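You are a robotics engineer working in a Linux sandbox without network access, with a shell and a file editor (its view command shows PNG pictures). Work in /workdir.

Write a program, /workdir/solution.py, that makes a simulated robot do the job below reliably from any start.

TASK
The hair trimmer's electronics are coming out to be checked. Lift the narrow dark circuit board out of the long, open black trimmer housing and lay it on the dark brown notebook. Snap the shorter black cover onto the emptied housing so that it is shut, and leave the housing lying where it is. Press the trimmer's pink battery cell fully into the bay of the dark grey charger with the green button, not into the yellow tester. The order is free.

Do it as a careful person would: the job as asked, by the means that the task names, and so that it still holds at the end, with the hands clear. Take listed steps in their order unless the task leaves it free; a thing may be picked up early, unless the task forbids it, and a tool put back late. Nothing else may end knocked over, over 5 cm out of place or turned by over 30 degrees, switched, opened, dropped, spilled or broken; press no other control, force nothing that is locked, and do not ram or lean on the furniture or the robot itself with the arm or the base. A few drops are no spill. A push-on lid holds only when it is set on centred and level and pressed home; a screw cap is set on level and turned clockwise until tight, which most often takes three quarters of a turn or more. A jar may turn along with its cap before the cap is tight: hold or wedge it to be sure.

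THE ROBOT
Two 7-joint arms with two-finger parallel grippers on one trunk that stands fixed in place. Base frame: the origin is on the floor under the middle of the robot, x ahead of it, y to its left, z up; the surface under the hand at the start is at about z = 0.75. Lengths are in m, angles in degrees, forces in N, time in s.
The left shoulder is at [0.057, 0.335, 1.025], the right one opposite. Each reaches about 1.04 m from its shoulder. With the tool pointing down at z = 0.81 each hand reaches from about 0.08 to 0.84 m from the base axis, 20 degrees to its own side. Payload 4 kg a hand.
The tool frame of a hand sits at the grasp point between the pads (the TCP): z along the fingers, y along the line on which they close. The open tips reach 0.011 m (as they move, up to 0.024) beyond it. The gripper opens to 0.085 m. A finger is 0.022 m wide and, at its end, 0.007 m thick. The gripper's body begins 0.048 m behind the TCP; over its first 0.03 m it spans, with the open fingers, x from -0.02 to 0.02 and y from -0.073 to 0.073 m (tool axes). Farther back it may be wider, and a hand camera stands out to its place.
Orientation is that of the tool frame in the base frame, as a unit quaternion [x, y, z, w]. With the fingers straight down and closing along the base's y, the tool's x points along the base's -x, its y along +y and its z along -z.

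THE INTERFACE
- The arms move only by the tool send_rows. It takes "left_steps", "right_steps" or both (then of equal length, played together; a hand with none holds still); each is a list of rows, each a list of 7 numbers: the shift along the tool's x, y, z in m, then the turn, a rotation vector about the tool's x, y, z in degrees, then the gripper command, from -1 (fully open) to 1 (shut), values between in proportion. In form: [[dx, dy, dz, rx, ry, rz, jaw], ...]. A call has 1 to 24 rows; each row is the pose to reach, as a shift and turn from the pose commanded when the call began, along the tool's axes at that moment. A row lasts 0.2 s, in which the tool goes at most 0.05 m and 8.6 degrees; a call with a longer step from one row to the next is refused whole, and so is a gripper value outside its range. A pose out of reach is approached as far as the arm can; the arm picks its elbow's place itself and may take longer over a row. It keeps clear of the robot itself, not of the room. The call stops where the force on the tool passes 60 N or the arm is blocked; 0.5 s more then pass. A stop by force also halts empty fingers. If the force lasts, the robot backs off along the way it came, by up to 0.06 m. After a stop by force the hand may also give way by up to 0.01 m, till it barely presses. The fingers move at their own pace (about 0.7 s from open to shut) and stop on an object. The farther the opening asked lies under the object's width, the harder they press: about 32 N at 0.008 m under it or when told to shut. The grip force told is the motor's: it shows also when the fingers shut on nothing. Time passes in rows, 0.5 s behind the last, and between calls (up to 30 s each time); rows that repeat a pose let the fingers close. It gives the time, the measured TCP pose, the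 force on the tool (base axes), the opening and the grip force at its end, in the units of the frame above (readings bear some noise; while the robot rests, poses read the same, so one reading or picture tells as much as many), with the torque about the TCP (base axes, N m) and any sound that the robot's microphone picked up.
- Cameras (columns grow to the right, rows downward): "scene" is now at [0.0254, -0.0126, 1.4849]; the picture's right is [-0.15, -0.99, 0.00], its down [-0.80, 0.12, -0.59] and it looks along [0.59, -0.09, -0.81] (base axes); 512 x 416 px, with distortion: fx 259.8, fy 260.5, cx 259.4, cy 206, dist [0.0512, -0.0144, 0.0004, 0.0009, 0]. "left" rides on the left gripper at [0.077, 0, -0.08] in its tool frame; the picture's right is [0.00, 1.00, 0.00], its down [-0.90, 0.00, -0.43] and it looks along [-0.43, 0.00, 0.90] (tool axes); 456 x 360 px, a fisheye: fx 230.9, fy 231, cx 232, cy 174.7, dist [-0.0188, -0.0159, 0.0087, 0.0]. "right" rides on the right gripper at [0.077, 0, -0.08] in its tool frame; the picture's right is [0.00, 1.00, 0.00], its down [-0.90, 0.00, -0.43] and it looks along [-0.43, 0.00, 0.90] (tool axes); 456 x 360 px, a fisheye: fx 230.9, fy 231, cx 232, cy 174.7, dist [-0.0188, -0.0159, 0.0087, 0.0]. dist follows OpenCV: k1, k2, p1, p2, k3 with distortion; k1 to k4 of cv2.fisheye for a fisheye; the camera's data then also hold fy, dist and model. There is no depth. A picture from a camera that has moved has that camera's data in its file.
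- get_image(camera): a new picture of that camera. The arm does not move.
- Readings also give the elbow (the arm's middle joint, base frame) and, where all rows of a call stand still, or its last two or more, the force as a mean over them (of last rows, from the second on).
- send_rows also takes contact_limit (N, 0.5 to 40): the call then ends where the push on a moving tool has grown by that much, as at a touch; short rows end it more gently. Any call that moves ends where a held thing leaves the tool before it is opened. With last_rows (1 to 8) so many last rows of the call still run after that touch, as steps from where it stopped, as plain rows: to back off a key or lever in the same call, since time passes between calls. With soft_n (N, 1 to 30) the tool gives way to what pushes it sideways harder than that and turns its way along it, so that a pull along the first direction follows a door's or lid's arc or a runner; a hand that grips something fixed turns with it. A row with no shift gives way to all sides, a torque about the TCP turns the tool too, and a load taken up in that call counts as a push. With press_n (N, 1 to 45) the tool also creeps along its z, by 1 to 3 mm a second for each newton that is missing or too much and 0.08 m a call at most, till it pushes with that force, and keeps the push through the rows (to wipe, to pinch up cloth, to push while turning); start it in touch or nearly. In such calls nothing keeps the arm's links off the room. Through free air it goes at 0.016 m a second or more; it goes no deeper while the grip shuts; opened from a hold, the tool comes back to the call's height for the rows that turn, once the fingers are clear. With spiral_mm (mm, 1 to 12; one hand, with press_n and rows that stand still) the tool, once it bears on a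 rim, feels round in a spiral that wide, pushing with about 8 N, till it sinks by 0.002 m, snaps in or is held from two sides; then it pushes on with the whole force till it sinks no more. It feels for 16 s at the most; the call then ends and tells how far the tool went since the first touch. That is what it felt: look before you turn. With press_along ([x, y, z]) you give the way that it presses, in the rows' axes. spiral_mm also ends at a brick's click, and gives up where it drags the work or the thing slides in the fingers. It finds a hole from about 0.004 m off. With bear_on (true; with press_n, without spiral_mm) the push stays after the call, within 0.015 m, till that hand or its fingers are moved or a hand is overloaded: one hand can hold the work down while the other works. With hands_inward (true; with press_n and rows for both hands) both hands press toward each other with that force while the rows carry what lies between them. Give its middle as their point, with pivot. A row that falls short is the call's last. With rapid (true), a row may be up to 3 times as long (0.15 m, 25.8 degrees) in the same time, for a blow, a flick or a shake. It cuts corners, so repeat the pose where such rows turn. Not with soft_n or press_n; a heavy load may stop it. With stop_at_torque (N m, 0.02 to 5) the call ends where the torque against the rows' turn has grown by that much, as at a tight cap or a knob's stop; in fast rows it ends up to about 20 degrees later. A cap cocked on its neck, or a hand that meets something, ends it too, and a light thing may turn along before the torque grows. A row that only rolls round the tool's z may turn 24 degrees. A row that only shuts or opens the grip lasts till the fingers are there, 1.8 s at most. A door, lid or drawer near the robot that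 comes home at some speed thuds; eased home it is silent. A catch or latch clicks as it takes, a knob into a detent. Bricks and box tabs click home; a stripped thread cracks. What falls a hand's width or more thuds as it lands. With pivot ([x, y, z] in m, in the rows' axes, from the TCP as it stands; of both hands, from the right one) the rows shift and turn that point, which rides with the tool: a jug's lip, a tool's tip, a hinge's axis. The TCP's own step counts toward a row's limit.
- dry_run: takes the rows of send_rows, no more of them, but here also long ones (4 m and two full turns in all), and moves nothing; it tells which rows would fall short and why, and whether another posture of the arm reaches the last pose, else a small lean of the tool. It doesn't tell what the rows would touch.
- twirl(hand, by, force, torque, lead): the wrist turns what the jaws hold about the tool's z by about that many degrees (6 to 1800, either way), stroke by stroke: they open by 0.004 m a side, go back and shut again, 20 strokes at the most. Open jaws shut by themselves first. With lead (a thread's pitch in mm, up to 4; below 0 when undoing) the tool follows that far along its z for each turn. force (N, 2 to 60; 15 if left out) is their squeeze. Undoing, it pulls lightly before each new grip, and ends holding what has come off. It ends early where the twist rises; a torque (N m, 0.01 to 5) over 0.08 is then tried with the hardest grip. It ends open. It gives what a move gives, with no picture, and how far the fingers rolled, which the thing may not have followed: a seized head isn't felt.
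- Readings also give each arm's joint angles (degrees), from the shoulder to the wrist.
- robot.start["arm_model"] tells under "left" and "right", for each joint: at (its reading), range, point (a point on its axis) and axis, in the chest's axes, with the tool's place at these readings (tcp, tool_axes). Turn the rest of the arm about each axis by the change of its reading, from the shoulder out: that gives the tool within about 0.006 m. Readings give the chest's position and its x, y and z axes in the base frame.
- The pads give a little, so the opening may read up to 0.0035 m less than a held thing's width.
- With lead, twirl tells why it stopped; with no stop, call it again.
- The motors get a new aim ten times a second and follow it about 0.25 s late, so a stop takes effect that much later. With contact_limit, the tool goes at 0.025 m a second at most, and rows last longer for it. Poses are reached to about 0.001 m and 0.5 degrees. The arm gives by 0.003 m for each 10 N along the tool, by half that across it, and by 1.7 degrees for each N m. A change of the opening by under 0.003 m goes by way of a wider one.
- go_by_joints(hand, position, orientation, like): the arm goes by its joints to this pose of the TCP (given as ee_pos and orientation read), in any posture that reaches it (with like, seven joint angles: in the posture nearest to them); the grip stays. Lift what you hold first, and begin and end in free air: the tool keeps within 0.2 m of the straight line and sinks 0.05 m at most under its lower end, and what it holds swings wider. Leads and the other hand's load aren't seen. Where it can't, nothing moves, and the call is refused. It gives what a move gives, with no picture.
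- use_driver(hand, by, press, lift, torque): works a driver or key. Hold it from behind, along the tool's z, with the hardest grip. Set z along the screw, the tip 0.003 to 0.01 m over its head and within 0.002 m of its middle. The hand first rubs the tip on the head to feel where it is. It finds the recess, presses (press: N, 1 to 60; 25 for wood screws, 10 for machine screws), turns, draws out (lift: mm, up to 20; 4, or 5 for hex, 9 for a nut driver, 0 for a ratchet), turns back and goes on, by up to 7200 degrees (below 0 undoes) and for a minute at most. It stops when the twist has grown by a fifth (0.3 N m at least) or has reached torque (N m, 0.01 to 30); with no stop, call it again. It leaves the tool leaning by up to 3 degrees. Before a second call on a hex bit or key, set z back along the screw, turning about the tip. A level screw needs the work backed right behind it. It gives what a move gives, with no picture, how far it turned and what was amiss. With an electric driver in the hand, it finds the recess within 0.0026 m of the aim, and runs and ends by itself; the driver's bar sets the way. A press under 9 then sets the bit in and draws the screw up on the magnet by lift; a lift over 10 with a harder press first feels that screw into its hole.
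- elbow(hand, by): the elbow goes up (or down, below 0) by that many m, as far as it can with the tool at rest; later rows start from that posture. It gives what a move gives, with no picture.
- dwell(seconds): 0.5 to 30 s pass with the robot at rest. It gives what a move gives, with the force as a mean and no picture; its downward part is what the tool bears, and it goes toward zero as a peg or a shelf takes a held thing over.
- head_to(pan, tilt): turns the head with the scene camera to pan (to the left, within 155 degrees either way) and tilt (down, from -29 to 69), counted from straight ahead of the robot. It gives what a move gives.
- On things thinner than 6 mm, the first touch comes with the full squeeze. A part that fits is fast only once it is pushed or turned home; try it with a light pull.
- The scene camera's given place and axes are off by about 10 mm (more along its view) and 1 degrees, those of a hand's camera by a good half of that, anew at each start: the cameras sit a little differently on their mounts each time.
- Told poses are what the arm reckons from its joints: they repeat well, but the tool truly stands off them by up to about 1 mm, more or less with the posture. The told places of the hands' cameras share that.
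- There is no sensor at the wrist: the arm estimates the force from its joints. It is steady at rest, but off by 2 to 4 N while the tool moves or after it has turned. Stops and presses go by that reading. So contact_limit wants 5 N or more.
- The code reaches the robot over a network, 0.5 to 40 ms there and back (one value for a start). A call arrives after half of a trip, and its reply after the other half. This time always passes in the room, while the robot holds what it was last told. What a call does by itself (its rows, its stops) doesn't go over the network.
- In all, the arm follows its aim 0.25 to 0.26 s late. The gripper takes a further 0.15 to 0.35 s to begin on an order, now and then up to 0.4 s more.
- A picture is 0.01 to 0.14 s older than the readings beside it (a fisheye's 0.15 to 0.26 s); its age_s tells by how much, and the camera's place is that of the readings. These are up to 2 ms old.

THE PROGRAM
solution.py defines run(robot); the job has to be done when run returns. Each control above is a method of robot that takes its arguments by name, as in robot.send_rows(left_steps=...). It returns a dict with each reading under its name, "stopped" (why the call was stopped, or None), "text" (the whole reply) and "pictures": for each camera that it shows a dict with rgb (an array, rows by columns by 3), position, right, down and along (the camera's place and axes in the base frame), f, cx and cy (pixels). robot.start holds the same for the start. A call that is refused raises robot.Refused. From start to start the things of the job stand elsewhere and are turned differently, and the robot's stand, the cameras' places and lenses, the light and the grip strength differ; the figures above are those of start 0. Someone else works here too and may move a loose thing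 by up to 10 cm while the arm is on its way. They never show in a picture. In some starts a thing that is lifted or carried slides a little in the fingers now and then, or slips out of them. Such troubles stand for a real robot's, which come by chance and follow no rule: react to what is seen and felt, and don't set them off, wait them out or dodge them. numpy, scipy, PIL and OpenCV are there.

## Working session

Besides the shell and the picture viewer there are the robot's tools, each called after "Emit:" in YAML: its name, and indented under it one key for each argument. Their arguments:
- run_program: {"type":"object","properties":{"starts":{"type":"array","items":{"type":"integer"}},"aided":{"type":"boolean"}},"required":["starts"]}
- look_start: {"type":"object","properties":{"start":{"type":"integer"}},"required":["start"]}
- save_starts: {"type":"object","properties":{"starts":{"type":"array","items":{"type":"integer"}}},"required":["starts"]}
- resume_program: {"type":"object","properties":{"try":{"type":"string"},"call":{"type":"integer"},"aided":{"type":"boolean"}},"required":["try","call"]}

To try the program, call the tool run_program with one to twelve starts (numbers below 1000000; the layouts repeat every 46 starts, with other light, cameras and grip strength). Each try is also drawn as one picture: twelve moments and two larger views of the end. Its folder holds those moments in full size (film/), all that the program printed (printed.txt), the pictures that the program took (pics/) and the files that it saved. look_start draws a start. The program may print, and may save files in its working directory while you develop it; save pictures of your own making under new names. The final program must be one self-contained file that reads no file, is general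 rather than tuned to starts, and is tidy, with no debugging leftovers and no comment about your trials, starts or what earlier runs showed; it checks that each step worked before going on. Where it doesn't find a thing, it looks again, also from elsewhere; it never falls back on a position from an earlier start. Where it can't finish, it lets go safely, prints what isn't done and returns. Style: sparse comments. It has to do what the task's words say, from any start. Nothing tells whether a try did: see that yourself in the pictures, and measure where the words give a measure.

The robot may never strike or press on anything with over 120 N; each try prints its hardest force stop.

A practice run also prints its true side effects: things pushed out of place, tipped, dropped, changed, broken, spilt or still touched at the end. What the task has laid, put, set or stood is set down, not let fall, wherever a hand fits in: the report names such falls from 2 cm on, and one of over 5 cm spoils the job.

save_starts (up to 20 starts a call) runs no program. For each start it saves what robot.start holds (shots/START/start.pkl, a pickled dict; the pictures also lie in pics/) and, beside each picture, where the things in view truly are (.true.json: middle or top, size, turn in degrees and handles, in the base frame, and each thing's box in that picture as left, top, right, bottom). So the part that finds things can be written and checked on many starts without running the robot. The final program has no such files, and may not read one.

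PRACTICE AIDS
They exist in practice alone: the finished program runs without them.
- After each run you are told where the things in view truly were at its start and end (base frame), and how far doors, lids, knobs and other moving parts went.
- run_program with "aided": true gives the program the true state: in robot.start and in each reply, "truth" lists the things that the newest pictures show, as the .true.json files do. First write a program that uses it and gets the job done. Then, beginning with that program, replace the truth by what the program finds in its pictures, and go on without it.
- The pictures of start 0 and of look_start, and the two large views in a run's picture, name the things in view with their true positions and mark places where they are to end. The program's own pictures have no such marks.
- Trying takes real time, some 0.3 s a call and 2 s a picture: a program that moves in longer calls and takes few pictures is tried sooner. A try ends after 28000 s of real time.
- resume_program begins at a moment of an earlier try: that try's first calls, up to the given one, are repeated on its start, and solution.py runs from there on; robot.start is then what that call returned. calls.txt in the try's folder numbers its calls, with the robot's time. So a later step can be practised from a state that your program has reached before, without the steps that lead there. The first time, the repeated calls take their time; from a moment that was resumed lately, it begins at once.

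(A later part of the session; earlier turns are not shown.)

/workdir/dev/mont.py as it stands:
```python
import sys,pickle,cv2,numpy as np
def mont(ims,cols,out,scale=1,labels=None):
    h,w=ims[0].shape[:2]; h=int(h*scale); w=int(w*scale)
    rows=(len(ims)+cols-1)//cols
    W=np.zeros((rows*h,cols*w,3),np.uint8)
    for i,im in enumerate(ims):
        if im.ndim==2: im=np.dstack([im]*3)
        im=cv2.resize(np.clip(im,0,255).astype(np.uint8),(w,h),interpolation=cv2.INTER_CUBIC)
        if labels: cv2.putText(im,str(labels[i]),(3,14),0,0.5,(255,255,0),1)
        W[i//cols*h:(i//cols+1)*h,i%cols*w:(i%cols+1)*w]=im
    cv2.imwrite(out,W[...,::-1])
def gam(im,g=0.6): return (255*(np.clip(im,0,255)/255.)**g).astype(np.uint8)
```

Emit:
run_program:
  starts: [1045,1046,1047,1048,1049,1050,1051,1052,1053,1054,1055,1056]

```text
start 1045: the program ran to its end; ended at 475 s after 299 calls; force stops 0; side effects: none; picture: runs/063_start1045/film.png
truly, at the start (base frame, m): circuit board middle [0.42, -0.028, 0.76], turned 90.0 degrees; dark notebook middle [0.358, -0.212, 0.755], turned -4.0 degrees; trimmer housing middle [0.42, -0.049, 0.757], turned 90.0 degrees; battery cell middle [0.514, -0.118, 0.757], turned -67.0 degrees; cell charger bay top [0.653, 0.309, 0.774], turned -180.0 degrees; contact cleaner nozzle middle [0.634, -0.416, 0.964], slid to -0.0 (shut 0.0, open 0.003); contact cleaner can middle [0.634, -0.408, 0.853], turned 90.0 degrees; stubby screwdriver middle [0.568, -0.31, 0.766], turned 95.0 degrees; trimmer cover middle [0.37, 0.101, 0.758], turned 90.0 degrees; notebook cover middle [0.358, -0.212, 0.761], turned to -0.0 degrees (shut 0.0, open 178.0); computer mouse middle [0.635, -0.25, 0.772], turned 174.0 degrees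; flux brush middle [0.568, -0.153, 0.754], turned -92.0 degrees; flux tin lid middle [0.634, -0.148, 0.768], turned 90.0 degrees; clear tape roll middle [0.632, -0.348, 0.762], turned 90.0 degrees; flux tin middle [0.634, -0.148, 0.761], turned 90.0 degrees; cordless soldering iron middle [0.704, -0.1, 0.784], turned 90.0 degrees
truly, at the end (base frame, m): circuit board middle [0.357, -0.217, 0.77], turned 77.0 degrees; dark notebook middle [0.358, -0.212, 0.755], turned -4.0 degrees; trimmer housing middle [0.419, -0.05, 0.757], turned 90.0 degrees; battery cell middle [0.655, 0.309, 0.781], turned -180.0 degrees; cell charger bay top [0.655, 0.309, 0.774], turned -180.0 degrees; contact cleaner nozzle middle [0.634, -0.416, 0.964], slid to -0.0 (shut 0.0, open 0.003); notebook cover middle [0.358, -0.212, 0.761], turned to -0.0 degrees (shut 0.0, open 178.0); contact cleaner can middle [0.634, -0.408, 0.853], turned 90.0 degrees; stubby screwdriver middle [0.568, -0.31, 0.766], turned 95.0 degrees; cell charger plug middle [0.625, 0.427, 0.806], turned 0.0 degrees; clear tape roll middle [0.632, -0.348, 0.762], turned 90.0 degrees; computer mouse middle [0.635, -0.25, 0.772], turned 174.0 degrees; motor spring clip middle [0.433, -0.095, 0.758], slid to -0.0006 (shut -0.001, open 0.001); cell charger middle [0.655, 0.326, 0.768], turned -180.0 degrees; stiff cleaning brush middle [0.572, -0.582, 0.754], turned 93.0 degrees; flux brush middle [0.568, -0.153, 0.754], turned -92.0 degrees
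truly, parts that move: contact cleaner nozzle slides from 0 (shut) to 3 (open) mm: -0 at the start, -0 to -0 on the way, -0 at the end; notebook cover turns from 0 (shut) to 178 (open) degrees: -0 at the start, -0 to -0 on the way, -0 at the end; motor spring clip slides from -1 (shut) to 1 (open) mm: -0.6 at the start, -0.6 to -0.6 on the way, -0.6 at the end; trimmer power button slides from 0 (shut) to 1 (open) mm: -0 at the start, -0 to -0 on the way, -0 at the end; circuit board spring contact slides from -1 (shut) to 2 (open) mm: -0.6 at the start, -0.6 to -0.6 on the way, -0.6 at the end; soldering iron button slides from 0 (shut) to 1 (open) mm: -0 at the start, -0 to -0 on the way, -0 at the end; charger button slides from 0 (shut) to 1 (open) mm: -0 at the start, -0 to -0 on the way, -0 at the end; cell charger spring contact slides from -1 (shut) to 2 (open) mm: -0.6 at the start, -0.6 to -0.6 on the way, -0.6 at the end
All three steps are done.

start 1046: the program ran to its end; ended at 470 s after 293 calls; force stops 0; side effects: none; picture: runs/063_start1046/film.png
truly, at the start (base frame, m): circuit board middle [0.37, 0.072, 0.76], turned 90.0 degrees; dark notebook middle [0.316, -0.233, 0.755], turned -54.0 degrees; trimmer housing middle [0.37, 0.051, 0.757], turned 90.0 degrees; battery cell middle [0.457, -0.002, 0.757], turned -152.0 degrees; cell charger bay top [0.621, 0.419, 0.774], turned -63.0 degrees; contact cleaner nozzle middle [0.584, -0.316, 0.964], slid to -0.0 (shut 0.0, open 0.003); flux brush middle [0.518, -0.053, 0.754], turned -92.0 degrees; flux tin lid middle [0.584, -0.048, 0.768], turned 90.0 degrees; computer mouse middle [0.585, -0.15, 0.772], turned 174.0 degrees; contact cleaner can middle [0.584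, -0.308, 0.853], turned 90.0 degrees; stubby screwdriver middle [0.518, -0.21, 0.766], turned 95.0 degrees; flux tin middle [0.584, -0.048, 0.761], turned 90.0 degrees; brass wool pot middle [0.584, 0.032, 0.766], turned 90.0 degrees; cordless soldering iron middle [0.654, 0.0, 0.784], turned 90.0 degrees; trimmer cover middle [0.32, 0.201, 0.758], turned 90.0 degrees; notebook cover middle [0.316, -0.233, 0.761], turned to -0.0 degrees (shut 0.0, open 178.0)
truly, at the end (base frame, m): circuit board middle [0.316, -0.236, 0.77], turned 76.0 degrees; dark notebook middle [0.316, -0.233, 0.755], turned -54.0 degrees; trimmer housing middle [0.371, 0.051, 0.757], turned 91.0 degrees; battery cell middle [0.621, 0.419, 0.781], turned -63.0 degrees; cell charger bay top [0.622, 0.42, 0.774], turned -63.0 degrees; contact cleaner nozzle middle [0.584, -0.316, 0.964], slid to -0.0 (shut 0.0, open 0.003); contact cleaner can middle [0.584, -0.308, 0.853], turned 90.0 degrees; notebook cover middle [0.316, -0.233, 0.761], turned to -0.0 degrees (shut 0.0, open 178.0); cell charger plug middle [0.575, 0.527, 0.806], turned 0.0 degrees; stiff cleaning brush middle [0.522, -0.482, 0.754], turned 93.0 degrees; cell charger cord middle [0.547, 0.482, 0.757]; stubby screwdriver middle [0.518, -0.21, 0.766], turned 95.0 degrees; cell charger middle [0.606, 0.412, 0.768], turned -63.0 degrees; clear tape roll middle [0.582, -0.248, 0.762], turned 90.0 degrees; thermal pad blister pack middle [0.62, -0.385, 0.756], turned 78.0 degrees; green spare board middle [0.518, -0.615, 0.754], turned 94.0 degrees
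truly, parts that move: contact cleaner nozzle slides from 0 (shut) to 3 (open) mm: -0 at the start, -0 to -0 on the way, -0 at the end; notebook cover turns from 0 (shut) to 178 (open) degrees: -0 at the start, -0 to -0 on the way, -0 at the end; motor spring clip slides from -1 (shut) to 1 (open) mm: -0.6 at the start, -0.6 to -0.6 on the way, -0.6 at the end; trimmer power button slides from 0 (shut) to 1 (open) mm: -0 at the start, -0 to -0 on the way, -0 at the end; circuit board spring contact slides from -1 (shut) to 2 (open) mm: -0.6 at the start, -0.6 to -0.6 on the way, -0.6 at the end; soldering iron button slides from 0 (shut) to 1 (open) mm: -0 at the start, -0 to -0 on the way, -0 at the end; charger button slides from 0 (shut) to 1 (open) mm: -0 at the start, -0 to -0 on the way, -0 at the end; cell tester spring contact slides from -1 (shut) to 2 (open) mm: -0.6 at the start, -0.6 to -0.6 on the way, -0.6 at the end
All three steps are done.

start 1047: the program ran to its end; ended at 441 s after 285 calls; force stops 0; side effects: none; picture: runs/063_start1047/film.png
truly, at the start (base frame, m): circuit board middle [0.37, -0.028, 0.76], turned 90.0 degrees; dark notebook middle [0.371, -0.22, 0.755], turned 27.0 degrees; trimmer housing middle [0.37, -0.049, 0.757], turned 90.0 degrees; battery cell middle [0.462, 0.308, 0.757], turned -161.0 degrees; cell charger bay top [0.564, 0.236, 0.777], turned -151.0 degrees; cell charger plug middle [0.575, 0.427, 0.806], turned 0.0 degrees; cell charger middle [0.555, 0.251, 0.773], turned -151.0 degrees; cell charger cord middle [0.573, 0.345, 0.757]; contact cleaner nozzle middle [0.584, -0.416, 0.964], slid to -0.0 (shut 0.0, open 0.003); notebook cover middle [0.371, -0.22, 0.761],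 turned to -0.0 degrees (shut 0.0, open 178.0); flux brush middle [0.518, -0.153, 0.754], turned -92.0 degrees; circuit board spring contact middle [0.367, -0.047, 0.759], slid to -0.0006 (shut -0.001, open 0.002); flux tin lid middle [0.584, -0.148, 0.768], turned 90.0 degrees; flux tin middle [0.584, -0.148, 0.761], turned 90.0 degrees; brass wool pot middle [0.584, -0.068, 0.766], turned 90.0 degrees; computer mouse middle [0.585, -0.25, 0.772], turned 174.0 degrees
truly, at the end (base frame, m): circuit board middle [0.37, -0.223, 0.77], turned 75.0 degrees; dark notebook middle [0.371, -0.22, 0.755], turned 27.0 degrees; trimmer housing middle [0.37, -0.049, 0.757], turned 91.0 degrees; battery cell middle [0.565, 0.234, 0.782], turned -151.0 degrees; cell charger bay top [0.564, 0.236, 0.776], turned -151.0 degrees; contact cleaner nozzle middle [0.584, -0.416, 0.964], slid to -0.0 (shut 0.0, open 0.003); contact cleaner can middle [0.584, -0.408, 0.853], turned 90.0 degrees; cell charger plug middle [0.575, 0.427, 0.806], turned 0.0 degrees; notebook cover middle [0.371, -0.22, 0.761], turned to -0.0 degrees (shut 0.0, open 178.0); stubby screwdriver middle [0.518, -0.31, 0.766], turned 95.0 degrees; cell charger cord middle [0.573, 0.345, 0.756]; clear tape roll middle [0.582, -0.348, 0.762], turned 90.0 degrees; cell charger middle [0.556, 0.251, 0.771], turned -151.0 degrees; computer mouse middle [0.585, -0.25, 0.772], turned 174.0 degrees; stiff cleaning brush middle [0.522, -0.582, 0.754], turned 93.0 degrees; flux brush middle [0.518, -0.153, 0.754], turned -92.0 degrees
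truly, parts that move: contact cleaner nozzle slides from 0 (shut) to 3 (open) mm: -0 at the start, -0 to -0 on the way, -0 at the end; notebook cover turns from 0 (shut) to 178 (open) degrees: -0 at the start, -0 to -0 on the way, -0 at the end; circuit board spring contact slides from -1 (shut) to 2 (open) mm: -0.6 at the start, -0.6 to -0.6 on the way, -0.6 at the end; trimmer power button slides from 0 (shut) to 1 (open) mm: -0 at the start, -0 to -0 on the way, -0 at the end; motor spring clip slides from -1 (shut) to 1 (open) mm: -0.6 at the start, -0.6 to -0.6 on the way, -0.6 at the end; soldering iron button slides from 0 (shut) to 1 (open) mm: -0 at the start, -0 to -0 on the way, -0 at the end; cell tester spring contact slides from -1 (shut) to 2 (open) mm: -0.6 at the start, -0.6 to -0.6 on the way, -0.6 at the end; charger button slides from 0 (shut) to 1 (open) mm: -0 at the start, -0 to -0 on the way, -0 at the end
All three steps are done.

start 1048: the program ran to its end; ended at 465 s after 292 calls; force stops 0; side effects: none; picture: runs/063_start1048/film.png
truly, at the start (base frame, m): circuit board middle [0.37, -0.028, 0.76], turned 90.0 degrees; dark notebook middle [0.298, -0.351, 0.755], turned -84.0 degrees; trimmer housing middle [0.37, -0.049, 0.757], turned 90.0 degrees; battery cell middle [0.319, 0.246, 0.757], turned 5.0 degrees; cell charger bay top [0.597, 0.326, 0.774], turned 32.0 degrees; contact cleaner nozzle middle [0.584, -0.416, 0.964], slid to -0.0 (shut 0.0, open 0.003); cell charger cord middle [0.545, 0.343, 0.765]; cell charger middle [0.606, 0.312, 0.768], turned 32.0 degrees; cell charger plug middle [0.575, 0.427, 0.806], turned 0.0 degrees; contact cleaner can middle [0.584, -0.408, 0.853],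 turned 90.0 degrees; computer mouse middle [0.585, -0.25, 0.772], turned 174.0 degrees; stubby screwdriver middle [0.518, -0.31, 0.766], turned 95.0 degrees; flux tin lid middle [0.584, -0.148, 0.768], turned 90.0 degrees; flux brush middle [0.518, -0.153, 0.754], turned -92.0 degrees; flux tin middle [0.584, -0.148, 0.761], turned 90.0 degrees; trimmer cover middle [0.32, 0.101, 0.758], turned 90.0 degrees
truly, at the end (base frame, m): circuit board middle [0.298, -0.355, 0.77], turned 50.0 degrees; dark notebook middle [0.298, -0.351, 0.755], turned -84.0 degrees; trimmer housing middle [0.37, -0.049, 0.757], turned 90.0 degrees; battery cell middle [0.597, 0.325, 0.781], turned 32.0 degrees; cell charger bay top [0.597, 0.326, 0.774], turned 32.0 degrees; contact cleaner nozzle middle [0.584, -0.416, 0.964], slid to -0.0 (shut 0.0, open 0.003); notebook cover middle [0.298, -0.351, 0.761], turned to -0.0 degrees (shut 0.0, open 178.0); contact cleaner can middle [0.584, -0.408, 0.853], turned 90.0 degrees; cell charger plug middle [0.575, 0.427, 0.806], turned 0.0 degrees; stubby screwdriver middle [0.518, -0.31, 0.766], turned 95.0 degrees; cell charger cord middle [0.545, 0.343, 0.765]; clear tape roll middle [0.582, -0.348, 0.762], turned 90.0 degrees; computer mouse middle [0.585, -0.25, 0.772], turned 174.0 degrees; cell charger middle [0.606, 0.312, 0.768], turned 32.0 degrees; stiff cleaning brush middle [0.522, -0.582, 0.754], turned 93.0 degrees; flux brush middle [0.518, -0.153, 0.754], turned -92.0 degrees
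truly, parts that move: contact cleaner nozzle slides from 0 (shut) to 3 (open) mm: -0 at the start, -0 to -0 on the way, -0 at the end; notebook cover turns from 0 (shut) to 178 (open) degrees: -0 at the start, -0 to -0 on the way, -0 at the end; trimmer power button slides from 0 (shut) to 1 (open) mm: -0 at the start, -0 to -0 on the way, -0 at the end; circuit board spring contact slides from -1 (shut) to 2 (open) mm: -0.6 at the start, -0.6 to -0.6 on the way, -0.6 at the end; motor spring clip slides from -1 (shut) to 1 (open) mm: -0.6 at the start, -0.6 to -0.6 on the way, -0.6 at the end; soldering iron button slides from 0 (shut) to 1 (open) mm: -0 at the start, -0 to -0 on the way, -0 at the end; charger button slides from 0 (shut) to 1 (open) mm: -0 at the start, -0 to -0 on the way, -0 at the end; cell tester spring contact slides from -1 (shut) to 2 (open) mm: -0.6 at the start, -0.6 to -0.6 on the way, -0.6 at the end
All three steps are done.

start 1049: the program ran to its end; ended at 599 s after 376 calls; force stops 0; side effects: none; picture: runs/063_start1049/film.png
truly, at the start (base frame, m): circuit board middle [0.42, 0.072, 0.76], turned 90.0 degrees; dark notebook middle [0.382, -0.365, 0.755], turned 133.0 degrees; trimmer housing middle [0.42, 0.051, 0.757], turned 90.0 degrees; battery cell middle [0.485, 0.106, 0.757], turned -66.0 degrees; cell charger bay top [0.643, 0.401, 0.775], turned 130.0 degrees; contact cleaner nozzle middle [0.634, -0.316, 0.964], slid to -0.0 (shut 0.0, open 0.003); contact cleaner can middle [0.634, -0.308, 0.853], turned 90.0 degrees; stubby screwdriver middle [0.568, -0.21, 0.766], turned 95.0 degrees; computer mouse middle [0.635, -0.15, 0.772], turned 174.0 degrees; flux brush middle [0.568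, -0.053, 0.754], turned -92.0 degrees; cell charger middle [0.656, 0.412, 0.769], turned 130.0 degrees; flux tin lid middle [0.634, -0.048, 0.768], turned 90.0 degrees; cell charger plug middle [0.625, 0.527, 0.806], turned 0.0 degrees; cell charger cord middle [0.633, 0.44, 0.757]; clear tape roll middle [0.632, -0.248, 0.762], turned 90.0 degrees; flux tin middle [0.634, -0.048, 0.761], turned 90.0 degrees
truly, at the end (base frame, m): circuit board middle [0.38, -0.366, 0.77], turned 49.0 degrees; dark notebook middle [0.382, -0.365, 0.755], turned 133.0 degrees; trimmer housing middle [0.421, 0.051, 0.757], turned 90.0 degrees; battery cell middle [0.646, 0.402, 0.786], turned 130.0 degrees; cell charger bay top [0.645, 0.402, 0.78], turned 130.0 degrees; notebook cover middle [0.382, -0.365, 0.761], turned to -0.0 degrees (shut 0.0, open 178.0); contact cleaner nozzle middle [0.634, -0.316, 0.964], slid to -0.0 (shut 0.0, open 0.003); contact cleaner can middle [0.634, -0.308, 0.853], turned 90.0 degrees; stiff cleaning brush middle [0.572, -0.482, 0.754], turned 93.0 degrees; cell charger plug middle [0.625, 0.527, 0.806], turned 0.0 degrees; stubby screwdriver middle [0.568, -0.21, 0.766], turned 95.0 degrees; cell charger cord middle [0.631, 0.44, 0.757]; cell charger middle [0.658, 0.412, 0.772], turned 130.0 degrees; clear tape roll middle [0.632, -0.248, 0.762], turned 90.0 degrees; trimmer cover middle [0.42, 0.073, 0.768], turned 90.0 degrees; thermal pad blister pack middle [0.67, -0.385, 0.756], turned 78.0 degrees
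truly, parts that move: contact cleaner nozzle slides from 0 (shut) to 3 (open) mm: -0 at the start, -0 to -0 on the way, -0 at the end; notebook cover turns from 0 (shut) to 178 (open) degrees: -0 at the start, -0 to -0 on the way, -0 at the end; trimmer power button slides from 0 (shut) to 1 (open) mm: -0 at the start, -0 to -0 on the way, -0 at the end; circuit board spring contact slides from -1 (shut) to 2 (open) mm: -0.6 at the start, -0.6 to -0.6 on the way, -0.6 at the end; motor spring clip slides from -1 (shut) to 1 (open) mm: -0.6 at the start, -0.6 to -0.6 on the way, -0.6 at the end; soldering iron button slides from 0 (shut) to 1 (open) mm: -0 at the start, -0 to -0 on the way, -0 at the end; charger button slides from 0 (shut) to 1 (open) mm: -0 at the start, -0 to -0 on the way, -0 at the end; cell tester spring contact slides from -1 (shut) to 2 (open) mm: -0.6 at the start, -0.6 to -0.6 on the way, -0.6 at the end
Setback: the board slipped out of the fingers.
All three steps are done.

start 1050: the program ran to its end; ended at 450 s after 291 calls; force stops 0; side effects: none; picture: runs/063_start1050/film.png
truly, at the start (base frame, m): circuit board middle [0.37, -0.028, 0.76], turned 90.0 degrees; dark notebook middle [0.382, -0.271, 0.755], turned -121.0 degrees; trimmer housing middle [0.37, -0.049, 0.757], turned 90.0 degrees; battery cell middle [0.379, 0.07, 0.757], turned 134.0 degrees; cell charger bay top [0.578, 0.279, 0.778], turned 19.0 degrees; charger button middle [0.559, 0.242, 0.779], slid to -0.0 (shut 0.0, open 0.001); contact cleaner nozzle middle [0.584, -0.416, 0.964], slid to -0.0 (shut 0.0, open 0.003); computer mouse middle [0.585, -0.25, 0.772], turned 174.0 degrees; flux tin lid middle [0.584, -0.148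, 0.768], turned 90.0 degrees; flux brush middle [0.518, -0.153, 0.754], turned -92.0 degrees; cell charger middle [0.583, 0.263, 0.772], turned 19.0 degrees; flux tin middle [0.584, -0.148, 0.761], turned 90.0 degrees; stubby screwdriver middle [0.518, -0.31, 0.766], turned 95.0 degrees; contact cleaner can middle [0.584, -0.408, 0.853], turned 90.0 degrees; notebook cover middle [0.382, -0.271, 0.761], turned to -0.0 degrees (shut 0.0, open 178.0); cordless soldering iron middle [0.654, -0.1, 0.784], turned 90.0 degrees
truly, at the end (base frame, m): circuit board middle [0.382, -0.275, 0.77], turned 66.0 degrees; dark notebook middle [0.382, -0.271, 0.755], turned -121.0 degrees; trimmer housing middle [0.37, -0.049, 0.757], turned 90.0 degrees; battery cell middle [0.58, 0.279, 0.785], turned 19.0 degrees; cell charger bay top [0.579, 0.28, 0.778], turned 19.0 degrees; contact cleaner nozzle middle [0.584, -0.416, 0.964], slid to -0.0 (shut 0.0, open 0.003); contact cleaner can middle [0.584, -0.408, 0.853], turned 90.0 degrees; notebook cover middle [0.382, -0.271, 0.761], turned to -0.0 degrees (shut 0.0, open 178.0); cell charger plug middle [0.575, 0.427, 0.806], turned 0.0 degrees; stubby screwdriver middle [0.518, -0.31, 0.766], turned 95.0 degrees; cell charger cord middle [0.545, 0.341, 0.761]; clear tape roll middle [0.582, -0.348, 0.762], turned 90.0 degrees; cell charger middle [0.584, 0.264, 0.772], turned 19.0 degrees; computer mouse middle [0.585, -0.25, 0.772], turned 174.0 degrees; stiff cleaning brush middle [0.522, -0.582, 0.754], turned 93.0 degrees; flux brush middle [0.518, -0.153, 0.754], turned -92.0 degrees
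truly, parts that move: charger button slides from 0 (shut) to 1 (open) mm: -0 at the start, -0 to -0 on the way, -0 at the end; contact cleaner nozzle slides from 0 (shut) to 3 (open) mm: -0 at the start, -0 to -0 on the way, -0 at the end; notebook cover turns from 0 (shut) to 178 (open) degrees: -0 at the start, -0 to -0 on the way, -0 at the end; trimmer power button slides from 0 (shut) to 1 (open) mm: -0 at the start, -0 to -0 on the way, -0 at the end; circuit board spring contact slides from -1 (shut) to 2 (open) mm: -0.6 at the start, -0.6 to -0.6 on the way, -0.6 at the end; motor spring clip slides from -1 (shut) to 1 (open) mm: -0.6 at the start, -0.6 to -0.6 on the way, -0.6 at the end; soldering iron button slides from 0 (shut) to 1 (open) mm: -0 at the start, -0 to -0 on the way, -0 at the end; cell tester spring contact slides from -1 (shut) to 2 (open) mm: -0.6 at the start, -0.6 to -0.6 on the way, -0.6 at the end
All three steps are done.

start 1051: the program ran to its end; ended at 1189 s after 540 calls; force stops 0; side effects: none; picture: runs/063_start1051/film.png
truly, at the start (base frame, m): circuit board middle [0.37, 0.072, 0.76], turned 90.0 degrees; dark notebook middle [0.274, -0.023, 0.755], turned 9.0 degrees; trimmer housing middle [0.37, 0.051, 0.757], turned 90.0 degrees; battery cell middle [0.463, 0.42, 0.757], turned 78.0 degrees; cell charger bay top [0.701, 0.457, 0.794], turned 49.0 degrees; cell charger plug middle [0.575, 0.527, 0.806], turned 0.0 degrees; cell charger cord middle [0.586, 0.457, 0.785]; circuit board spring contact middle [0.367, 0.053, 0.759], slid to -0.0006 (shut -0.001, open 0.002); notebook cover middle [0.274, -0.023, 0.761], turned to -0.0 degrees (shut 0.0, open 178.0); trimmer power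 button middle [0.319, 0.172, 0.761], slid to -0.0 (shut 0.0, open 0.001); flux brush middle [0.518, -0.053, 0.754], turned -92.0 degrees; trimmer cover middle [0.32, 0.201, 0.758], turned 90.0 degrees; cell charger middle [0.691, 0.466, 0.783], turned 49.0 degrees; brass wool pot middle [0.584, 0.032, 0.766], turned 90.0 degrees; flux tin lid middle [0.584, -0.048, 0.768], turned 90.0 degrees; flux tin middle [0.584, -0.048, 0.761], turned 90.0 degrees
truly, at the end (base frame, m): circuit board middle [0.277, -0.025, 0.77], turned 110.0 degrees; dark notebook middle [0.274, -0.023, 0.755], turned 8.0 degrees; trimmer housing middle [0.371, 0.05, 0.757], turned 92.0 degrees; battery cell middle [0.463, 0.42, 0.757], turned 78.0 degrees; cell charger bay top [0.701, 0.457, 0.794], turned 49.0 degrees; contact cleaner nozzle middle [0.584, -0.316, 0.964], slid to -0.0 (shut 0.0, open 0.003); contact cleaner can middle [0.584, -0.308, 0.853], turned 90.0 degrees; cell charger plug middle [0.575, 0.527, 0.806], turned 0.0 degrees; stiff cleaning brush middle [0.522, -0.482, 0.754], turned 93.0 degrees; cell charger cord middle [0.586, 0.457, 0.785]; stubby screwdriver middle [0.518, -0.21, 0.766], turned 95.0 degrees; clear tape roll middle [0.582, -0.248, 0.762], turned 90.0 degrees; thermal pad blister pack middle [0.62, -0.385, 0.756], turned 78.0 degrees; green spare board middle [0.518, -0.615, 0.754], turned 94.0 degrees; bit case lid middle [0.658, -0.495, 0.784], turned to -0.0 degrees (shut 0.0, open 115.0); trimmer cover middle [0.37, 0.073, 0.768], turned 92.0 degrees
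truly, parts that move: circuit board spring contact slides from -1 (shut) to 2 (open) mm: -0.6 at the start, -0.6 to -0.6 on the way, -0.6 at the end; notebook cover turns from 0 (shut) to 178 (open) degrees: -0 at the start, -0 to -0 on the way, -0 at the end; trimmer power button slides from 0 (shut) to 1 (open) mm: -0 at the start, -0 to -0 on the way, -0 at the end; contact cleaner nozzle slides from 0 (shut) to 3 (open) mm: -0 at the start, -0 to -0 on the way, -0 at the end; motor spring clip slides from -1 (shut) to 1 (open) mm: -0.6 at the start, -0.6 to -0.6 on the way, -0.6 at the end; soldering iron button slides from 0 (shut) to 1 (open) mm: -0 at the start, -0 to -0 on the way, -0 at the end; circuit board button slides from 0 (shut) to 0 (open) mm: -0 at the start, -0 to -0 on the way, -0 at the end; bit case lid turns from 0 (shut) to 115 (open) degrees: -0 at the start, -0 to -0 on the way, -0 at the end
Setback: the charger is not to be seen.
Setback: the charger is not to be seen.
Setback: the charger is not to be seen.
Setback: the charger is not to be seen.
Setback: the charger is not to be seen.
Setback: the charger is not to be seen.
Setback: the charger is not to be seen.
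Setback: the charger is not to be seen.
Not done: the cell is not in the charger.

start 1052: the program ran to its end; ended at 485 s after 297 calls; force stops 0; side effects: none; picture: runs/063_start1052/film.png
truly, at the start (base frame, m): circuit board middle [0.37, 0.072, 0.76], turned 90.0 degrees; dark notebook middle [0.403, -0.361, 0.755], turned 6.0 degrees; trimmer housing middle [0.37, 0.051, 0.757], turned 90.0 degrees; battery cell middle [0.38, 0.281, 0.757], turned 55.0 degrees; cell charger bay top [0.599, 0.428, 0.774], turned 22.0 degrees; contact cleaner nozzle middle [0.584, -0.316, 0.964], slid to -0.0 (shut 0.0, open 0.003); contact cleaner can middle [0.584, -0.308, 0.853], turned 90.0 degrees; computer mouse middle [0.585, -0.15, 0.772], turned 174.0 degrees; stubby screwdriver middle [0.518, -0.21, 0.766], turned 95.0 degrees; clear tape roll middle [0.582, -0.248, 0.762], turned 90.0 degrees; flux tin lid middle [0.584, -0.048, 0.768], turned 90.0 degrees; flux brush middle [0.518, -0.053, 0.754], turned -92.0 degrees; flux tin middle [0.584, -0.048, 0.761], turned 90.0 degrees; combination pliers handle middle [0.66, -0.225, 0.759], turned to 0.0 degrees (shut 0.0, open 28.0); cordless soldering iron middle [0.654, 0.0, 0.784], turned 90.0 degrees; combination pliers middle [0.679, -0.224, 0.758], turned -61.0 degrees
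truly, at the end (base frame, m): circuit board middle [0.402, -0.363, 0.77], turned 51.0 degrees; dark notebook middle [0.403, -0.361, 0.755], turned 6.0 degrees; trimmer housing middle [0.37, 0.051, 0.757], turned 90.0 degrees; battery cell middle [0.6, 0.428, 0.781], turned 23.0 degrees; cell charger bay top [0.6, 0.428, 0.774], turned 23.0 degrees; contact cleaner nozzle middle [0.584, -0.316, 0.964], slid to -0.0 (shut 0.0, open 0.003); notebook cover middle [0.403, -0.361, 0.761], turned to -0.0 degrees (shut 0.0, open 178.0); contact cleaner can middle [0.584, -0.308, 0.853], turned 90.0 degrees; cell charger cord middle [0.54, 0.448, 0.763]; stiff cleaning brush middle [0.522, -0.482, 0.754], turned 93.0 degrees; cell charger plug middle [0.575, 0.527, 0.806], turned 0.0 degrees; stubby screwdriver middle [0.518, -0.21, 0.766], turned 95.0 degrees; cell charger middle [0.606, 0.412, 0.768], turned 23.0 degrees; clear tape roll middle [0.582, -0.248, 0.762], turned 90.0 degrees; thermal pad blister pack middle [0.62, -0.385, 0.756], turned 78.0 degrees; green spare board middle [0.518, -0.615, 0.754], turned 94.0 degrees
truly, parts that move: contact cleaner nozzle slides from 0 (shut) to 3 (open) mm: -0 at the start, -0 to -0 on the way, -0 at the end; combination pliers handle turns from 0 (shut) to 28 (open) degrees: 0 at the start, 0 to 0 on the way, 0 at the end; charger button slides from 0 (shut) to 1 (open) mm: -0 at the start, -0 to -0 on the way, -0 at the end; notebook cover turns from 0 (shut) to 178 (open) degrees: -0 at the start, -0 to -0 on the way, -0 at the end; trimmer power button slides from 0 (shut) to 1 (open) mm: -0 at the start, -0 to -0 on the way, -0 at the end; circuit board spring contact slides from -1 (shut) to 2 (open) mm: -0.6 at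 the start, -0.6 to -0.6 on the way, -0.6 at the end; motor spring clip slides from -1 (shut) to 1 (open) mm: -0.6 at the start, -0.6 to -0.6 on the way, -0.6 at the end; soldering iron button slides from 0 (shut) to 1 (open) mm: -0 at the start, -0 to -0 on the way, -0 at the end
All three steps are done.

start 1053: the program ran to its end; ended at 469 s after 293 calls; force stops 0; side effects: none; picture: runs/063_start1053/film.png
truly, at the start (base frame, m): circuit board middle [0.37, -0.028, 0.76], turned 90.0 degrees; dark notebook middle [0.398, -0.453, 0.755], turned 151.0 degrees; trimmer housing middle [0.37, -0.049, 0.757], turned 90.0 degrees; battery cell middle [0.357, 0.219, 0.757], turned -103.0 degrees; cell charger bay top [0.562, 0.312, 0.777], turned 117.0 degrees; cell charger middle [0.578, 0.32, 0.774], turned 117.0 degrees; flux brush middle [0.518, -0.153, 0.754], turned -92.0 degrees; circuit board spring contact middle [0.367, -0.047, 0.759], slid to -0.0006 (shut -0.001, open 0.002); flux tin lid middle [0.584, -0.148, 0.768], turned 90.0 degrees; cell charger plug middle [0.575, 0.427, 0.806], turned 0.0 degrees; cell charger cord middle [0.598, 0.337, 0.757]; contact cleaner nozzle middle [0.584, -0.416, 0.964], slid to -0.0 (shut 0.0, open 0.003); flux tin middle [0.584, -0.148, 0.761], turned 90.0 degrees; brass wool pot middle [0.584, -0.068, 0.766], turned 90.0 degrees; computer mouse middle [0.585, -0.25, 0.772], turned 174.0 degrees; cordless soldering iron middle [0.654, -0.1, 0.784], turned 90.0 degrees
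truly, at the end (base frame, m): circuit board middle [0.395, -0.455, 0.77], turned 36.0 degrees; dark notebook middle [0.398, -0.453, 0.755], turned 151.0 degrees; trimmer housing middle [0.37, -0.05, 0.757], turned 91.0 degrees; battery cell middle [0.562, 0.311, 0.783], turned 118.0 degrees; cell charger bay top [0.563, 0.311, 0.777], turned 118.0 degrees; contact cleaner nozzle middle [0.584, -0.416, 0.964], slid to -0.0 (shut 0.0, open 0.003); notebook cover middle [0.398, -0.453, 0.761], turned to -0.0 degrees (shut 0.0, open 178.0); contact cleaner can middle [0.584, -0.408, 0.853], turned 90.0 degrees; cell charger plug middle [0.575, 0.427, 0.806], turned 0.0 degrees; stubby screwdriver middle [0.518, -0.31, 0.766], turned 95.0 degrees; cell charger middle [0.579, 0.319, 0.774], turned 118.0 degrees; clear tape roll middle [0.582, -0.348, 0.762], turned 90.0 degrees; cell charger cord middle [0.598, 0.337, 0.757]; computer mouse middle [0.585, -0.25, 0.772], turned 174.0 degrees; stiff cleaning brush middle [0.522, -0.582, 0.754], turned 93.0 degrees; flux brush middle [0.518, -0.153, 0.754], turned -92.0 degrees
truly, parts that move: circuit board spring contact slides from -1 (shut) to 2 (open) mm: -0.6 at the start, -0.6 to -0.6 on the way, -0.6 at the end; contact cleaner nozzle slides from 0 (shut) to 3 (open) mm: -0 at the start, -0 to -0 on the way, -0 at the end; notebook cover turns from 0 (shut) to 178 (open) degrees: -0 at the start, -0 to -0 on the way, -0 at the end; trimmer power button slides from 0 (shut) to 1 (open) mm: -0 at the start, -0 to -0 on the way, -0 at the end; motor spring clip slides from -1 (shut) to 1 (open) mm: -0.6 at the start, -0.6 to -0.6 on the way, -0.6 at the end; soldering iron button slides from 0 (shut) to 1 (open)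 mm: -0 at the start, -0 to -0 on the way, -0 at the end; charger button slides from 0 (shut) to 1 (open) mm: -0 at the start, -0 to -0 on the way, -0 at the end; cell tester spring contact slides from -1 (shut) to 2 (open) mm: -0.6 at the start, -0.6 to -0.6 on the way, -0.6 at the end
All three steps are done.

start 1054: the program ran to its end; ended at 467 s after 304 calls; force stops 0; side effects: none; picture: runs/063_start1054/film.png
truly, at the start (base frame, m): circuit board middle [0.37, 0.072, 0.76], turned 90.0 degrees; dark notebook middle [0.341, -0.224, 0.755], turned -10.0 degrees; trimmer housing middle [0.37, 0.051, 0.757], turned 90.0 degrees; battery cell middle [0.384, 0.296, 0.757], turned -1.0 degrees; cell charger bay top [0.592, 0.292, 0.774], turned -63.0 degrees; contact cleaner nozzle middle [0.584, -0.316, 0.964], slid to -0.0 (shut 0.0, open 0.003); flux tin lid middle [0.584, -0.048, 0.768], turned 90.0 degrees; computer mouse middle [0.585, -0.15, 0.772], turned 174.0 degrees; flux tin middle [0.584, -0.048, 0.761], turned 90.0 degrees; flux brush middle [0.518, -0.053, 0.754], turned -92.0 degrees; cordless soldering iron middle [0.654, 0.0, 0.784], turned 90.0 degrees; contact cleaner can middle [0.584, -0.308, 0.853], turned 90.0 degrees; stubby screwdriver middle [0.518, -0.21, 0.766], turned 95.0 degrees; brass wool pot middle [0.584, 0.032, 0.766], turned 90.0 degrees; cell charger plug middle [0.575, 0.527, 0.806], turned 0.0 degrees; soldering iron stand middle [0.654, -0.028, 0.77], turned 90.0 degrees
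truly, at the end (base frame, m): circuit board middle [0.343, -0.228, 0.77], turned 76.0 degrees; dark notebook middle [0.341, -0.224, 0.755], turned -10.0 degrees; trimmer housing middle [0.371, 0.049, 0.757], turned 91.0 degrees; battery cell middle [0.593, 0.292, 0.781], turned -63.0 degrees; cell charger bay top [0.593, 0.292, 0.774], turned -63.0 degrees; contact cleaner nozzle middle [0.584, -0.316, 0.964], slid to -0.0 (shut 0.0, open 0.003); contact cleaner can middle [0.584, -0.308, 0.853], turned 90.0 degrees; notebook cover middle [0.341, -0.224, 0.761], turned to -0.0 degrees (shut 0.0, open 178.0); stiff cleaning brush middle [0.522, -0.482, 0.754], turned 93.0 degrees; cell charger plug middle [0.575, 0.527, 0.806], turned 0.0 degrees; cell charger cord middle [0.552, 0.434, 0.757]; stubby screwdriver middle [0.518, -0.21, 0.766], turned 95.0 degrees; cell charger middle [0.578, 0.284, 0.768], turned -63.0 degrees; clear tape roll middle [0.582, -0.248, 0.762], turned 90.0 degrees; thermal pad blister pack middle [0.62, -0.385, 0.756], turned 78.0 degrees; green spare board middle [0.518, -0.615, 0.754], turned 94.0 degrees
truly, parts that move: contact cleaner nozzle slides from 0 (shut) to 3 (open) mm: -0 at the start, -0 to -0 on the way, -0 at the end; charger button slides from 0 (shut) to 1 (open) mm: -0 at the start, -0 to -0 on the way, -0 at the end; cell charger spring contact slides from -1 (shut) to 2 (open) mm: -0.6 at the start, -0.6 to -0.1 on the way, -0.1 at the end; notebook cover turns from 0 (shut) to 178 (open) degrees: -0 at the start, -0 to -0 on the way, -0 at the end; trimmer power button slides from 0 (shut) to 1 (open) mm: -0 at the start, -0 to -0 on the way, -0 at the end; circuit board spring contact slides from -1 (shut) to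 2 (open) mm: -0.6 at the start, -0.6 to -0.6 on the way, -0.6 at the end; motor spring clip slides from -1 (shut) to 1 (open) mm: -0.6 at the start, -0.6 to -0.6 on the way, -0.6 at the end; soldering iron button slides from 0 (shut) to 1 (open) mm: -0 at the start, -0 to -0 on the way, -0 at the end
All three steps are done.

start 1055: the program ran to its end; ended at 451 s after 287 calls; force stops 0; side effects: none; picture: runs/063_start1055/film.png
truly, at the start (base frame, m): circuit board middle [0.37, -0.028, 0.76], turned 90.0 degrees; dark notebook middle [0.396, -0.411, 0.755], turned 34.0 degrees; trimmer housing middle [0.37, -0.049, 0.757], turned 90.0 degrees; battery cell middle [0.472, -0.109, 0.757], turned -96.0 degrees; cell charger bay top [0.602, 0.212, 0.774], turned -75.0 degrees; contact cleaner nozzle middle [0.584, -0.416, 0.964], slid to -0.0 (shut 0.0, open 0.003); computer mouse middle [0.585, -0.25, 0.772], turned 174.0 degrees; contact cleaner can middle [0.584, -0.408, 0.853], turned 90.0 degrees; stubby screwdriver middle [0.518, -0.31, 0.766], turned 95.0 degrees; flux brush middle [0.518, -0.153, 0.754], turned -92.0 degrees; flux tin lid middle [0.584, -0.148, 0.768], turned 90.0 degrees; flux tin middle [0.584, -0.148, 0.761], turned 90.0 degrees; clear tape roll middle [0.582, -0.348, 0.762], turned 90.0 degrees; cordless soldering iron middle [0.654, -0.1, 0.784], turned 90.0 degrees; brass wool pot middle [0.584, -0.068, 0.766], turned 90.0 degrees; soldering iron stand middle [0.654, -0.128, 0.77], turned 90.0 degrees
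truly, at the end (base frame, m): circuit board middle [0.392, -0.411, 0.77], turned 41.0 degrees; dark notebook middle [0.396, -0.411, 0.755], turned 34.0 degrees; trimmer housing middle [0.37, -0.049, 0.757], turned 90.0 degrees; battery cell middle [0.602, 0.212, 0.781], turned -75.0 degrees; cell charger bay top [0.603, 0.212, 0.774], turned -75.0 degrees; contact cleaner nozzle middle [0.584, -0.416, 0.964], slid to -0.0 (shut 0.0, open 0.003); notebook cover middle [0.396, -0.411, 0.761], turned to -0.0 degrees (shut 0.0, open 178.0); contact cleaner can middle [0.584, -0.408, 0.853], turned 90.0 degrees; cell charger plug middle [0.575, 0.427, 0.806], turned 0.0 degrees; stubby screwdriver middle [0.518, -0.31, 0.766], turned 95.0 degrees; cell charger cord middle [0.552, 0.345, 0.757]; clear tape roll middle [0.582, -0.348, 0.762], turned 90.0 degrees; computer mouse middle [0.585, -0.25, 0.772], turned 174.0 degrees; stiff cleaning brush middle [0.522, -0.582, 0.754], turned 93.0 degrees; cell charger middle [0.586, 0.208, 0.768], turned -75.0 degrees; flux brush middle [0.518, -0.153, 0.754], turned -92.0 degrees
truly, parts that move: contact cleaner nozzle slides from 0 (shut) to 3 (open) mm: -0 at the start, -0 to -0 on the way, -0 at the end; notebook cover turns from 0 (shut) to 178 (open) degrees: -0 at the start, -0 to -0 on the way, -0 at the end; charger button slides from 0 (shut) to 1 (open) mm: -0 at the start, -0 to -0 on the way, -0 at the end; trimmer power button slides from 0 (shut) to 1 (open) mm: -0 at the start, -0 to -0 on the way, -0 at the end; cell charger spring contact slides from -1 (shut) to 2 (open) mm: -0.6 at the start, -0.6 to 0.2 on the way, -0.1 at the end; motor spring clip slides from -1 (shut) to 1 (open) mm: -0.6 at the start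, -0.6 to -0.6 on the way, -0.6 at the end; circuit board spring contact slides from -1 (shut) to 2 (open) mm: -0.6 at the start, -0.6 to -0.6 on the way, -0.6 at the end; soldering iron button slides from 0 (shut) to 1 (open) mm: -0 at the start, -0 to -0 on the way, -0 at the end
All three steps are done.

start 1056: the program ran to its end; ended at 461 s after 292 calls; force stops 0; side effects: none; picture: runs/063_start1056/film.png
truly, at the start (base frame, m): circuit board middle [0.37, 0.022, 0.76], turned 90.0 degrees; dark notebook middle [0.311, -0.322, 0.755], turned -85.0 degrees; trimmer housing middle [0.37, 0.001, 0.757], turned 90.0 degrees; battery cell middle [0.475, 0.365, 0.757], turned 14.0 degrees; cell charger bay top [0.552, 0.318, 0.774], turned 146.0 degrees; charger button middle [0.593, 0.325, 0.776], slid to -0.0 (shut 0.0, open 0.001); cell charger middle [0.561, 0.332, 0.769], turned 146.0 degrees; cell charger plug middle [0.575, 0.477, 0.806], turned 0.0 degrees; cell charger cord middle [0.577, 0.388, 0.758]; flux brush middle [0.518, -0.103, 0.754], turned -92.0 degrees; flux tin lid middle [0.584, -0.098, 0.768], turned 90.0 degrees; circuit board spring contact middle [0.367, 0.003, 0.759], slid to -0.0006 (shut -0.001, open 0.002); flux tin middle [0.584, -0.098, 0.761], turned 90.0 degrees; brass wool pot middle [0.584, -0.018, 0.766], turned 90.0 degrees; contact cleaner nozzle middle [0.584, -0.366, 0.964], slid to -0.0 (shut 0.0, open 0.003); computer mouse middle [0.585, -0.2, 0.772], turned 174.0 degrees
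truly, at the end (base frame, m): circuit board middle [0.31, -0.325, 0.77], turned 58.0 degrees; dark notebook middle [0.311, -0.322, 0.755], turned -85.0 degrees; trimmer housing middle [0.369, 0.002, 0.757], turned 91.0 degrees; battery cell middle [0.552, 0.317, 0.781], turned 147.0 degrees; cell charger bay top [0.552, 0.317, 0.774], turned 147.0 degrees; contact cleaner nozzle middle [0.584, -0.366, 0.964], slid to -0.0 (shut 0.0, open 0.003); notebook cover middle [0.311, -0.322, 0.761], turned to -0.0 degrees (shut 0.0, open 178.0); contact cleaner can middle [0.584, -0.358, 0.853], turned 90.0 degrees; cell charger plug middle [0.575, 0.477, 0.806], turned 0.0 degrees; stubby screwdriver middle [0.518, -0.26, 0.766], turned 95.0 degrees; cell charger middle [0.562, 0.331, 0.769], turned 147.0 degrees; cell charger cord middle [0.578, 0.388, 0.757]; stiff cleaning brush middle [0.522, -0.532, 0.754], turned 93.0 degrees; clear tape roll middle [0.582, -0.298, 0.762], turned 90.0 degrees; thermal pad blister pack middle [0.62, -0.435, 0.756], turned 78.0 degrees; computer mouse middle [0.585, -0.2, 0.772], turned 174.0 degrees
truly, parts that move: charger button slides from 0 (shut) to 1 (open) mm: -0 at the start, -0 to -0 on the way, -0 at the end; circuit board spring contact slides from -1 (shut) to 2 (open) mm: -0.6 at the start, -0.6 to -0.6 on the way, -0.6 at the end; contact cleaner nozzle slides from 0 (shut) to 3 (open) mm: -0 at the start, -0 to -0 on the way, -0 at the end; notebook cover turns from 0 (shut) to 178 (open) degrees: -0 at the start, -0 to -0 on the way, -0 at the end; trimmer power button slides from 0 (shut) to 1 (open) mm: -0 at the start, -0 to -0 on the way, -0 at the end; motor spring clip slides from -1 (shut) to 1 (open) mm: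 -0.6 at the start, -0.6 to -0.6 on the way, -0.6 at the end; soldering iron button slides from 0 (shut) to 1 (open) mm: -0 at the start, -0 to -0 on the way, -0 at the end; cell tester spring contact slides from -1 (shut) to 2 (open) mm: -0.6 at the start, -0.6 to -0.6 on the way, -0.6 at the end
All three steps are done.
```

```bash
cd /workdir && cmp solution.py keep/solution_063.py && cmp solution.py runs/063_start1045/solution.py && echo same-file; cd dev && cat > tend.py <<'EOF'
from lib import *
ims=[];names=[]
for s in range(1045,1057):
    fs=sorted(glob.glob(f'/workdir/runs/063_start{s}/pics/*_left.png'))
    for f in fs[-2:]:
        im=cv2.imread(f)[...,::-1][10:270,98:358]
        ims.append(gam(im,0.55)); names.append(f'{s} {f[-12:-9]}')
mont(ims,6,'a.png',1.15,names)
EOF
python tend.py; cd ..; for s in $(seq 1045 1056); do echo -n "$s snap:"; grep -c -i "snap" runs/063_start$s/calls.txt; done; head -c 600 runs/063_start1045/calls.txt
```

```text
same-file
1045 snap:0
1046 snap:0
1047 snap:0
1048 snap:0
1049 snap:0
1050 snap:0
1051 snap:0
1052 snap:0
1053 snap:0
1054 snap:0
1055 snap:0
1056 snap:0
1 2.1 s send_rows
2 3.1 s send_rows
3 4.2 s send_rows
4 4.9 s send_rows
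5 4.9 s get_image
6 7.9 s send_rows
7 9.6 s send_rows
8 10.3 s send_rows
9 10.3 s get_image
10 13.6 s send_rows
11 14.4 s send_rows
12 14.4 s get_image
13 16.4 s send_rows
14 19.9 s send_rows
15 22.7 s send_rows
16 23.4 s send_rows
17 23.5 s get_image
18 25.5 s send_rows
19 29.6 s send_rows
20 31.9 s send_rows
21 32.7 s send_rows
22 32.7 s get_image
23 34.8 s send_rows
24 36.4 s send_rows
25 37.1 s send_rows
26 37.1 s get_image
27 41.1 s send_rows
28 43.8 s send_rows
29 44.5 s send_rows
30 44.5 s get_image
31 46.7 s send_r
```

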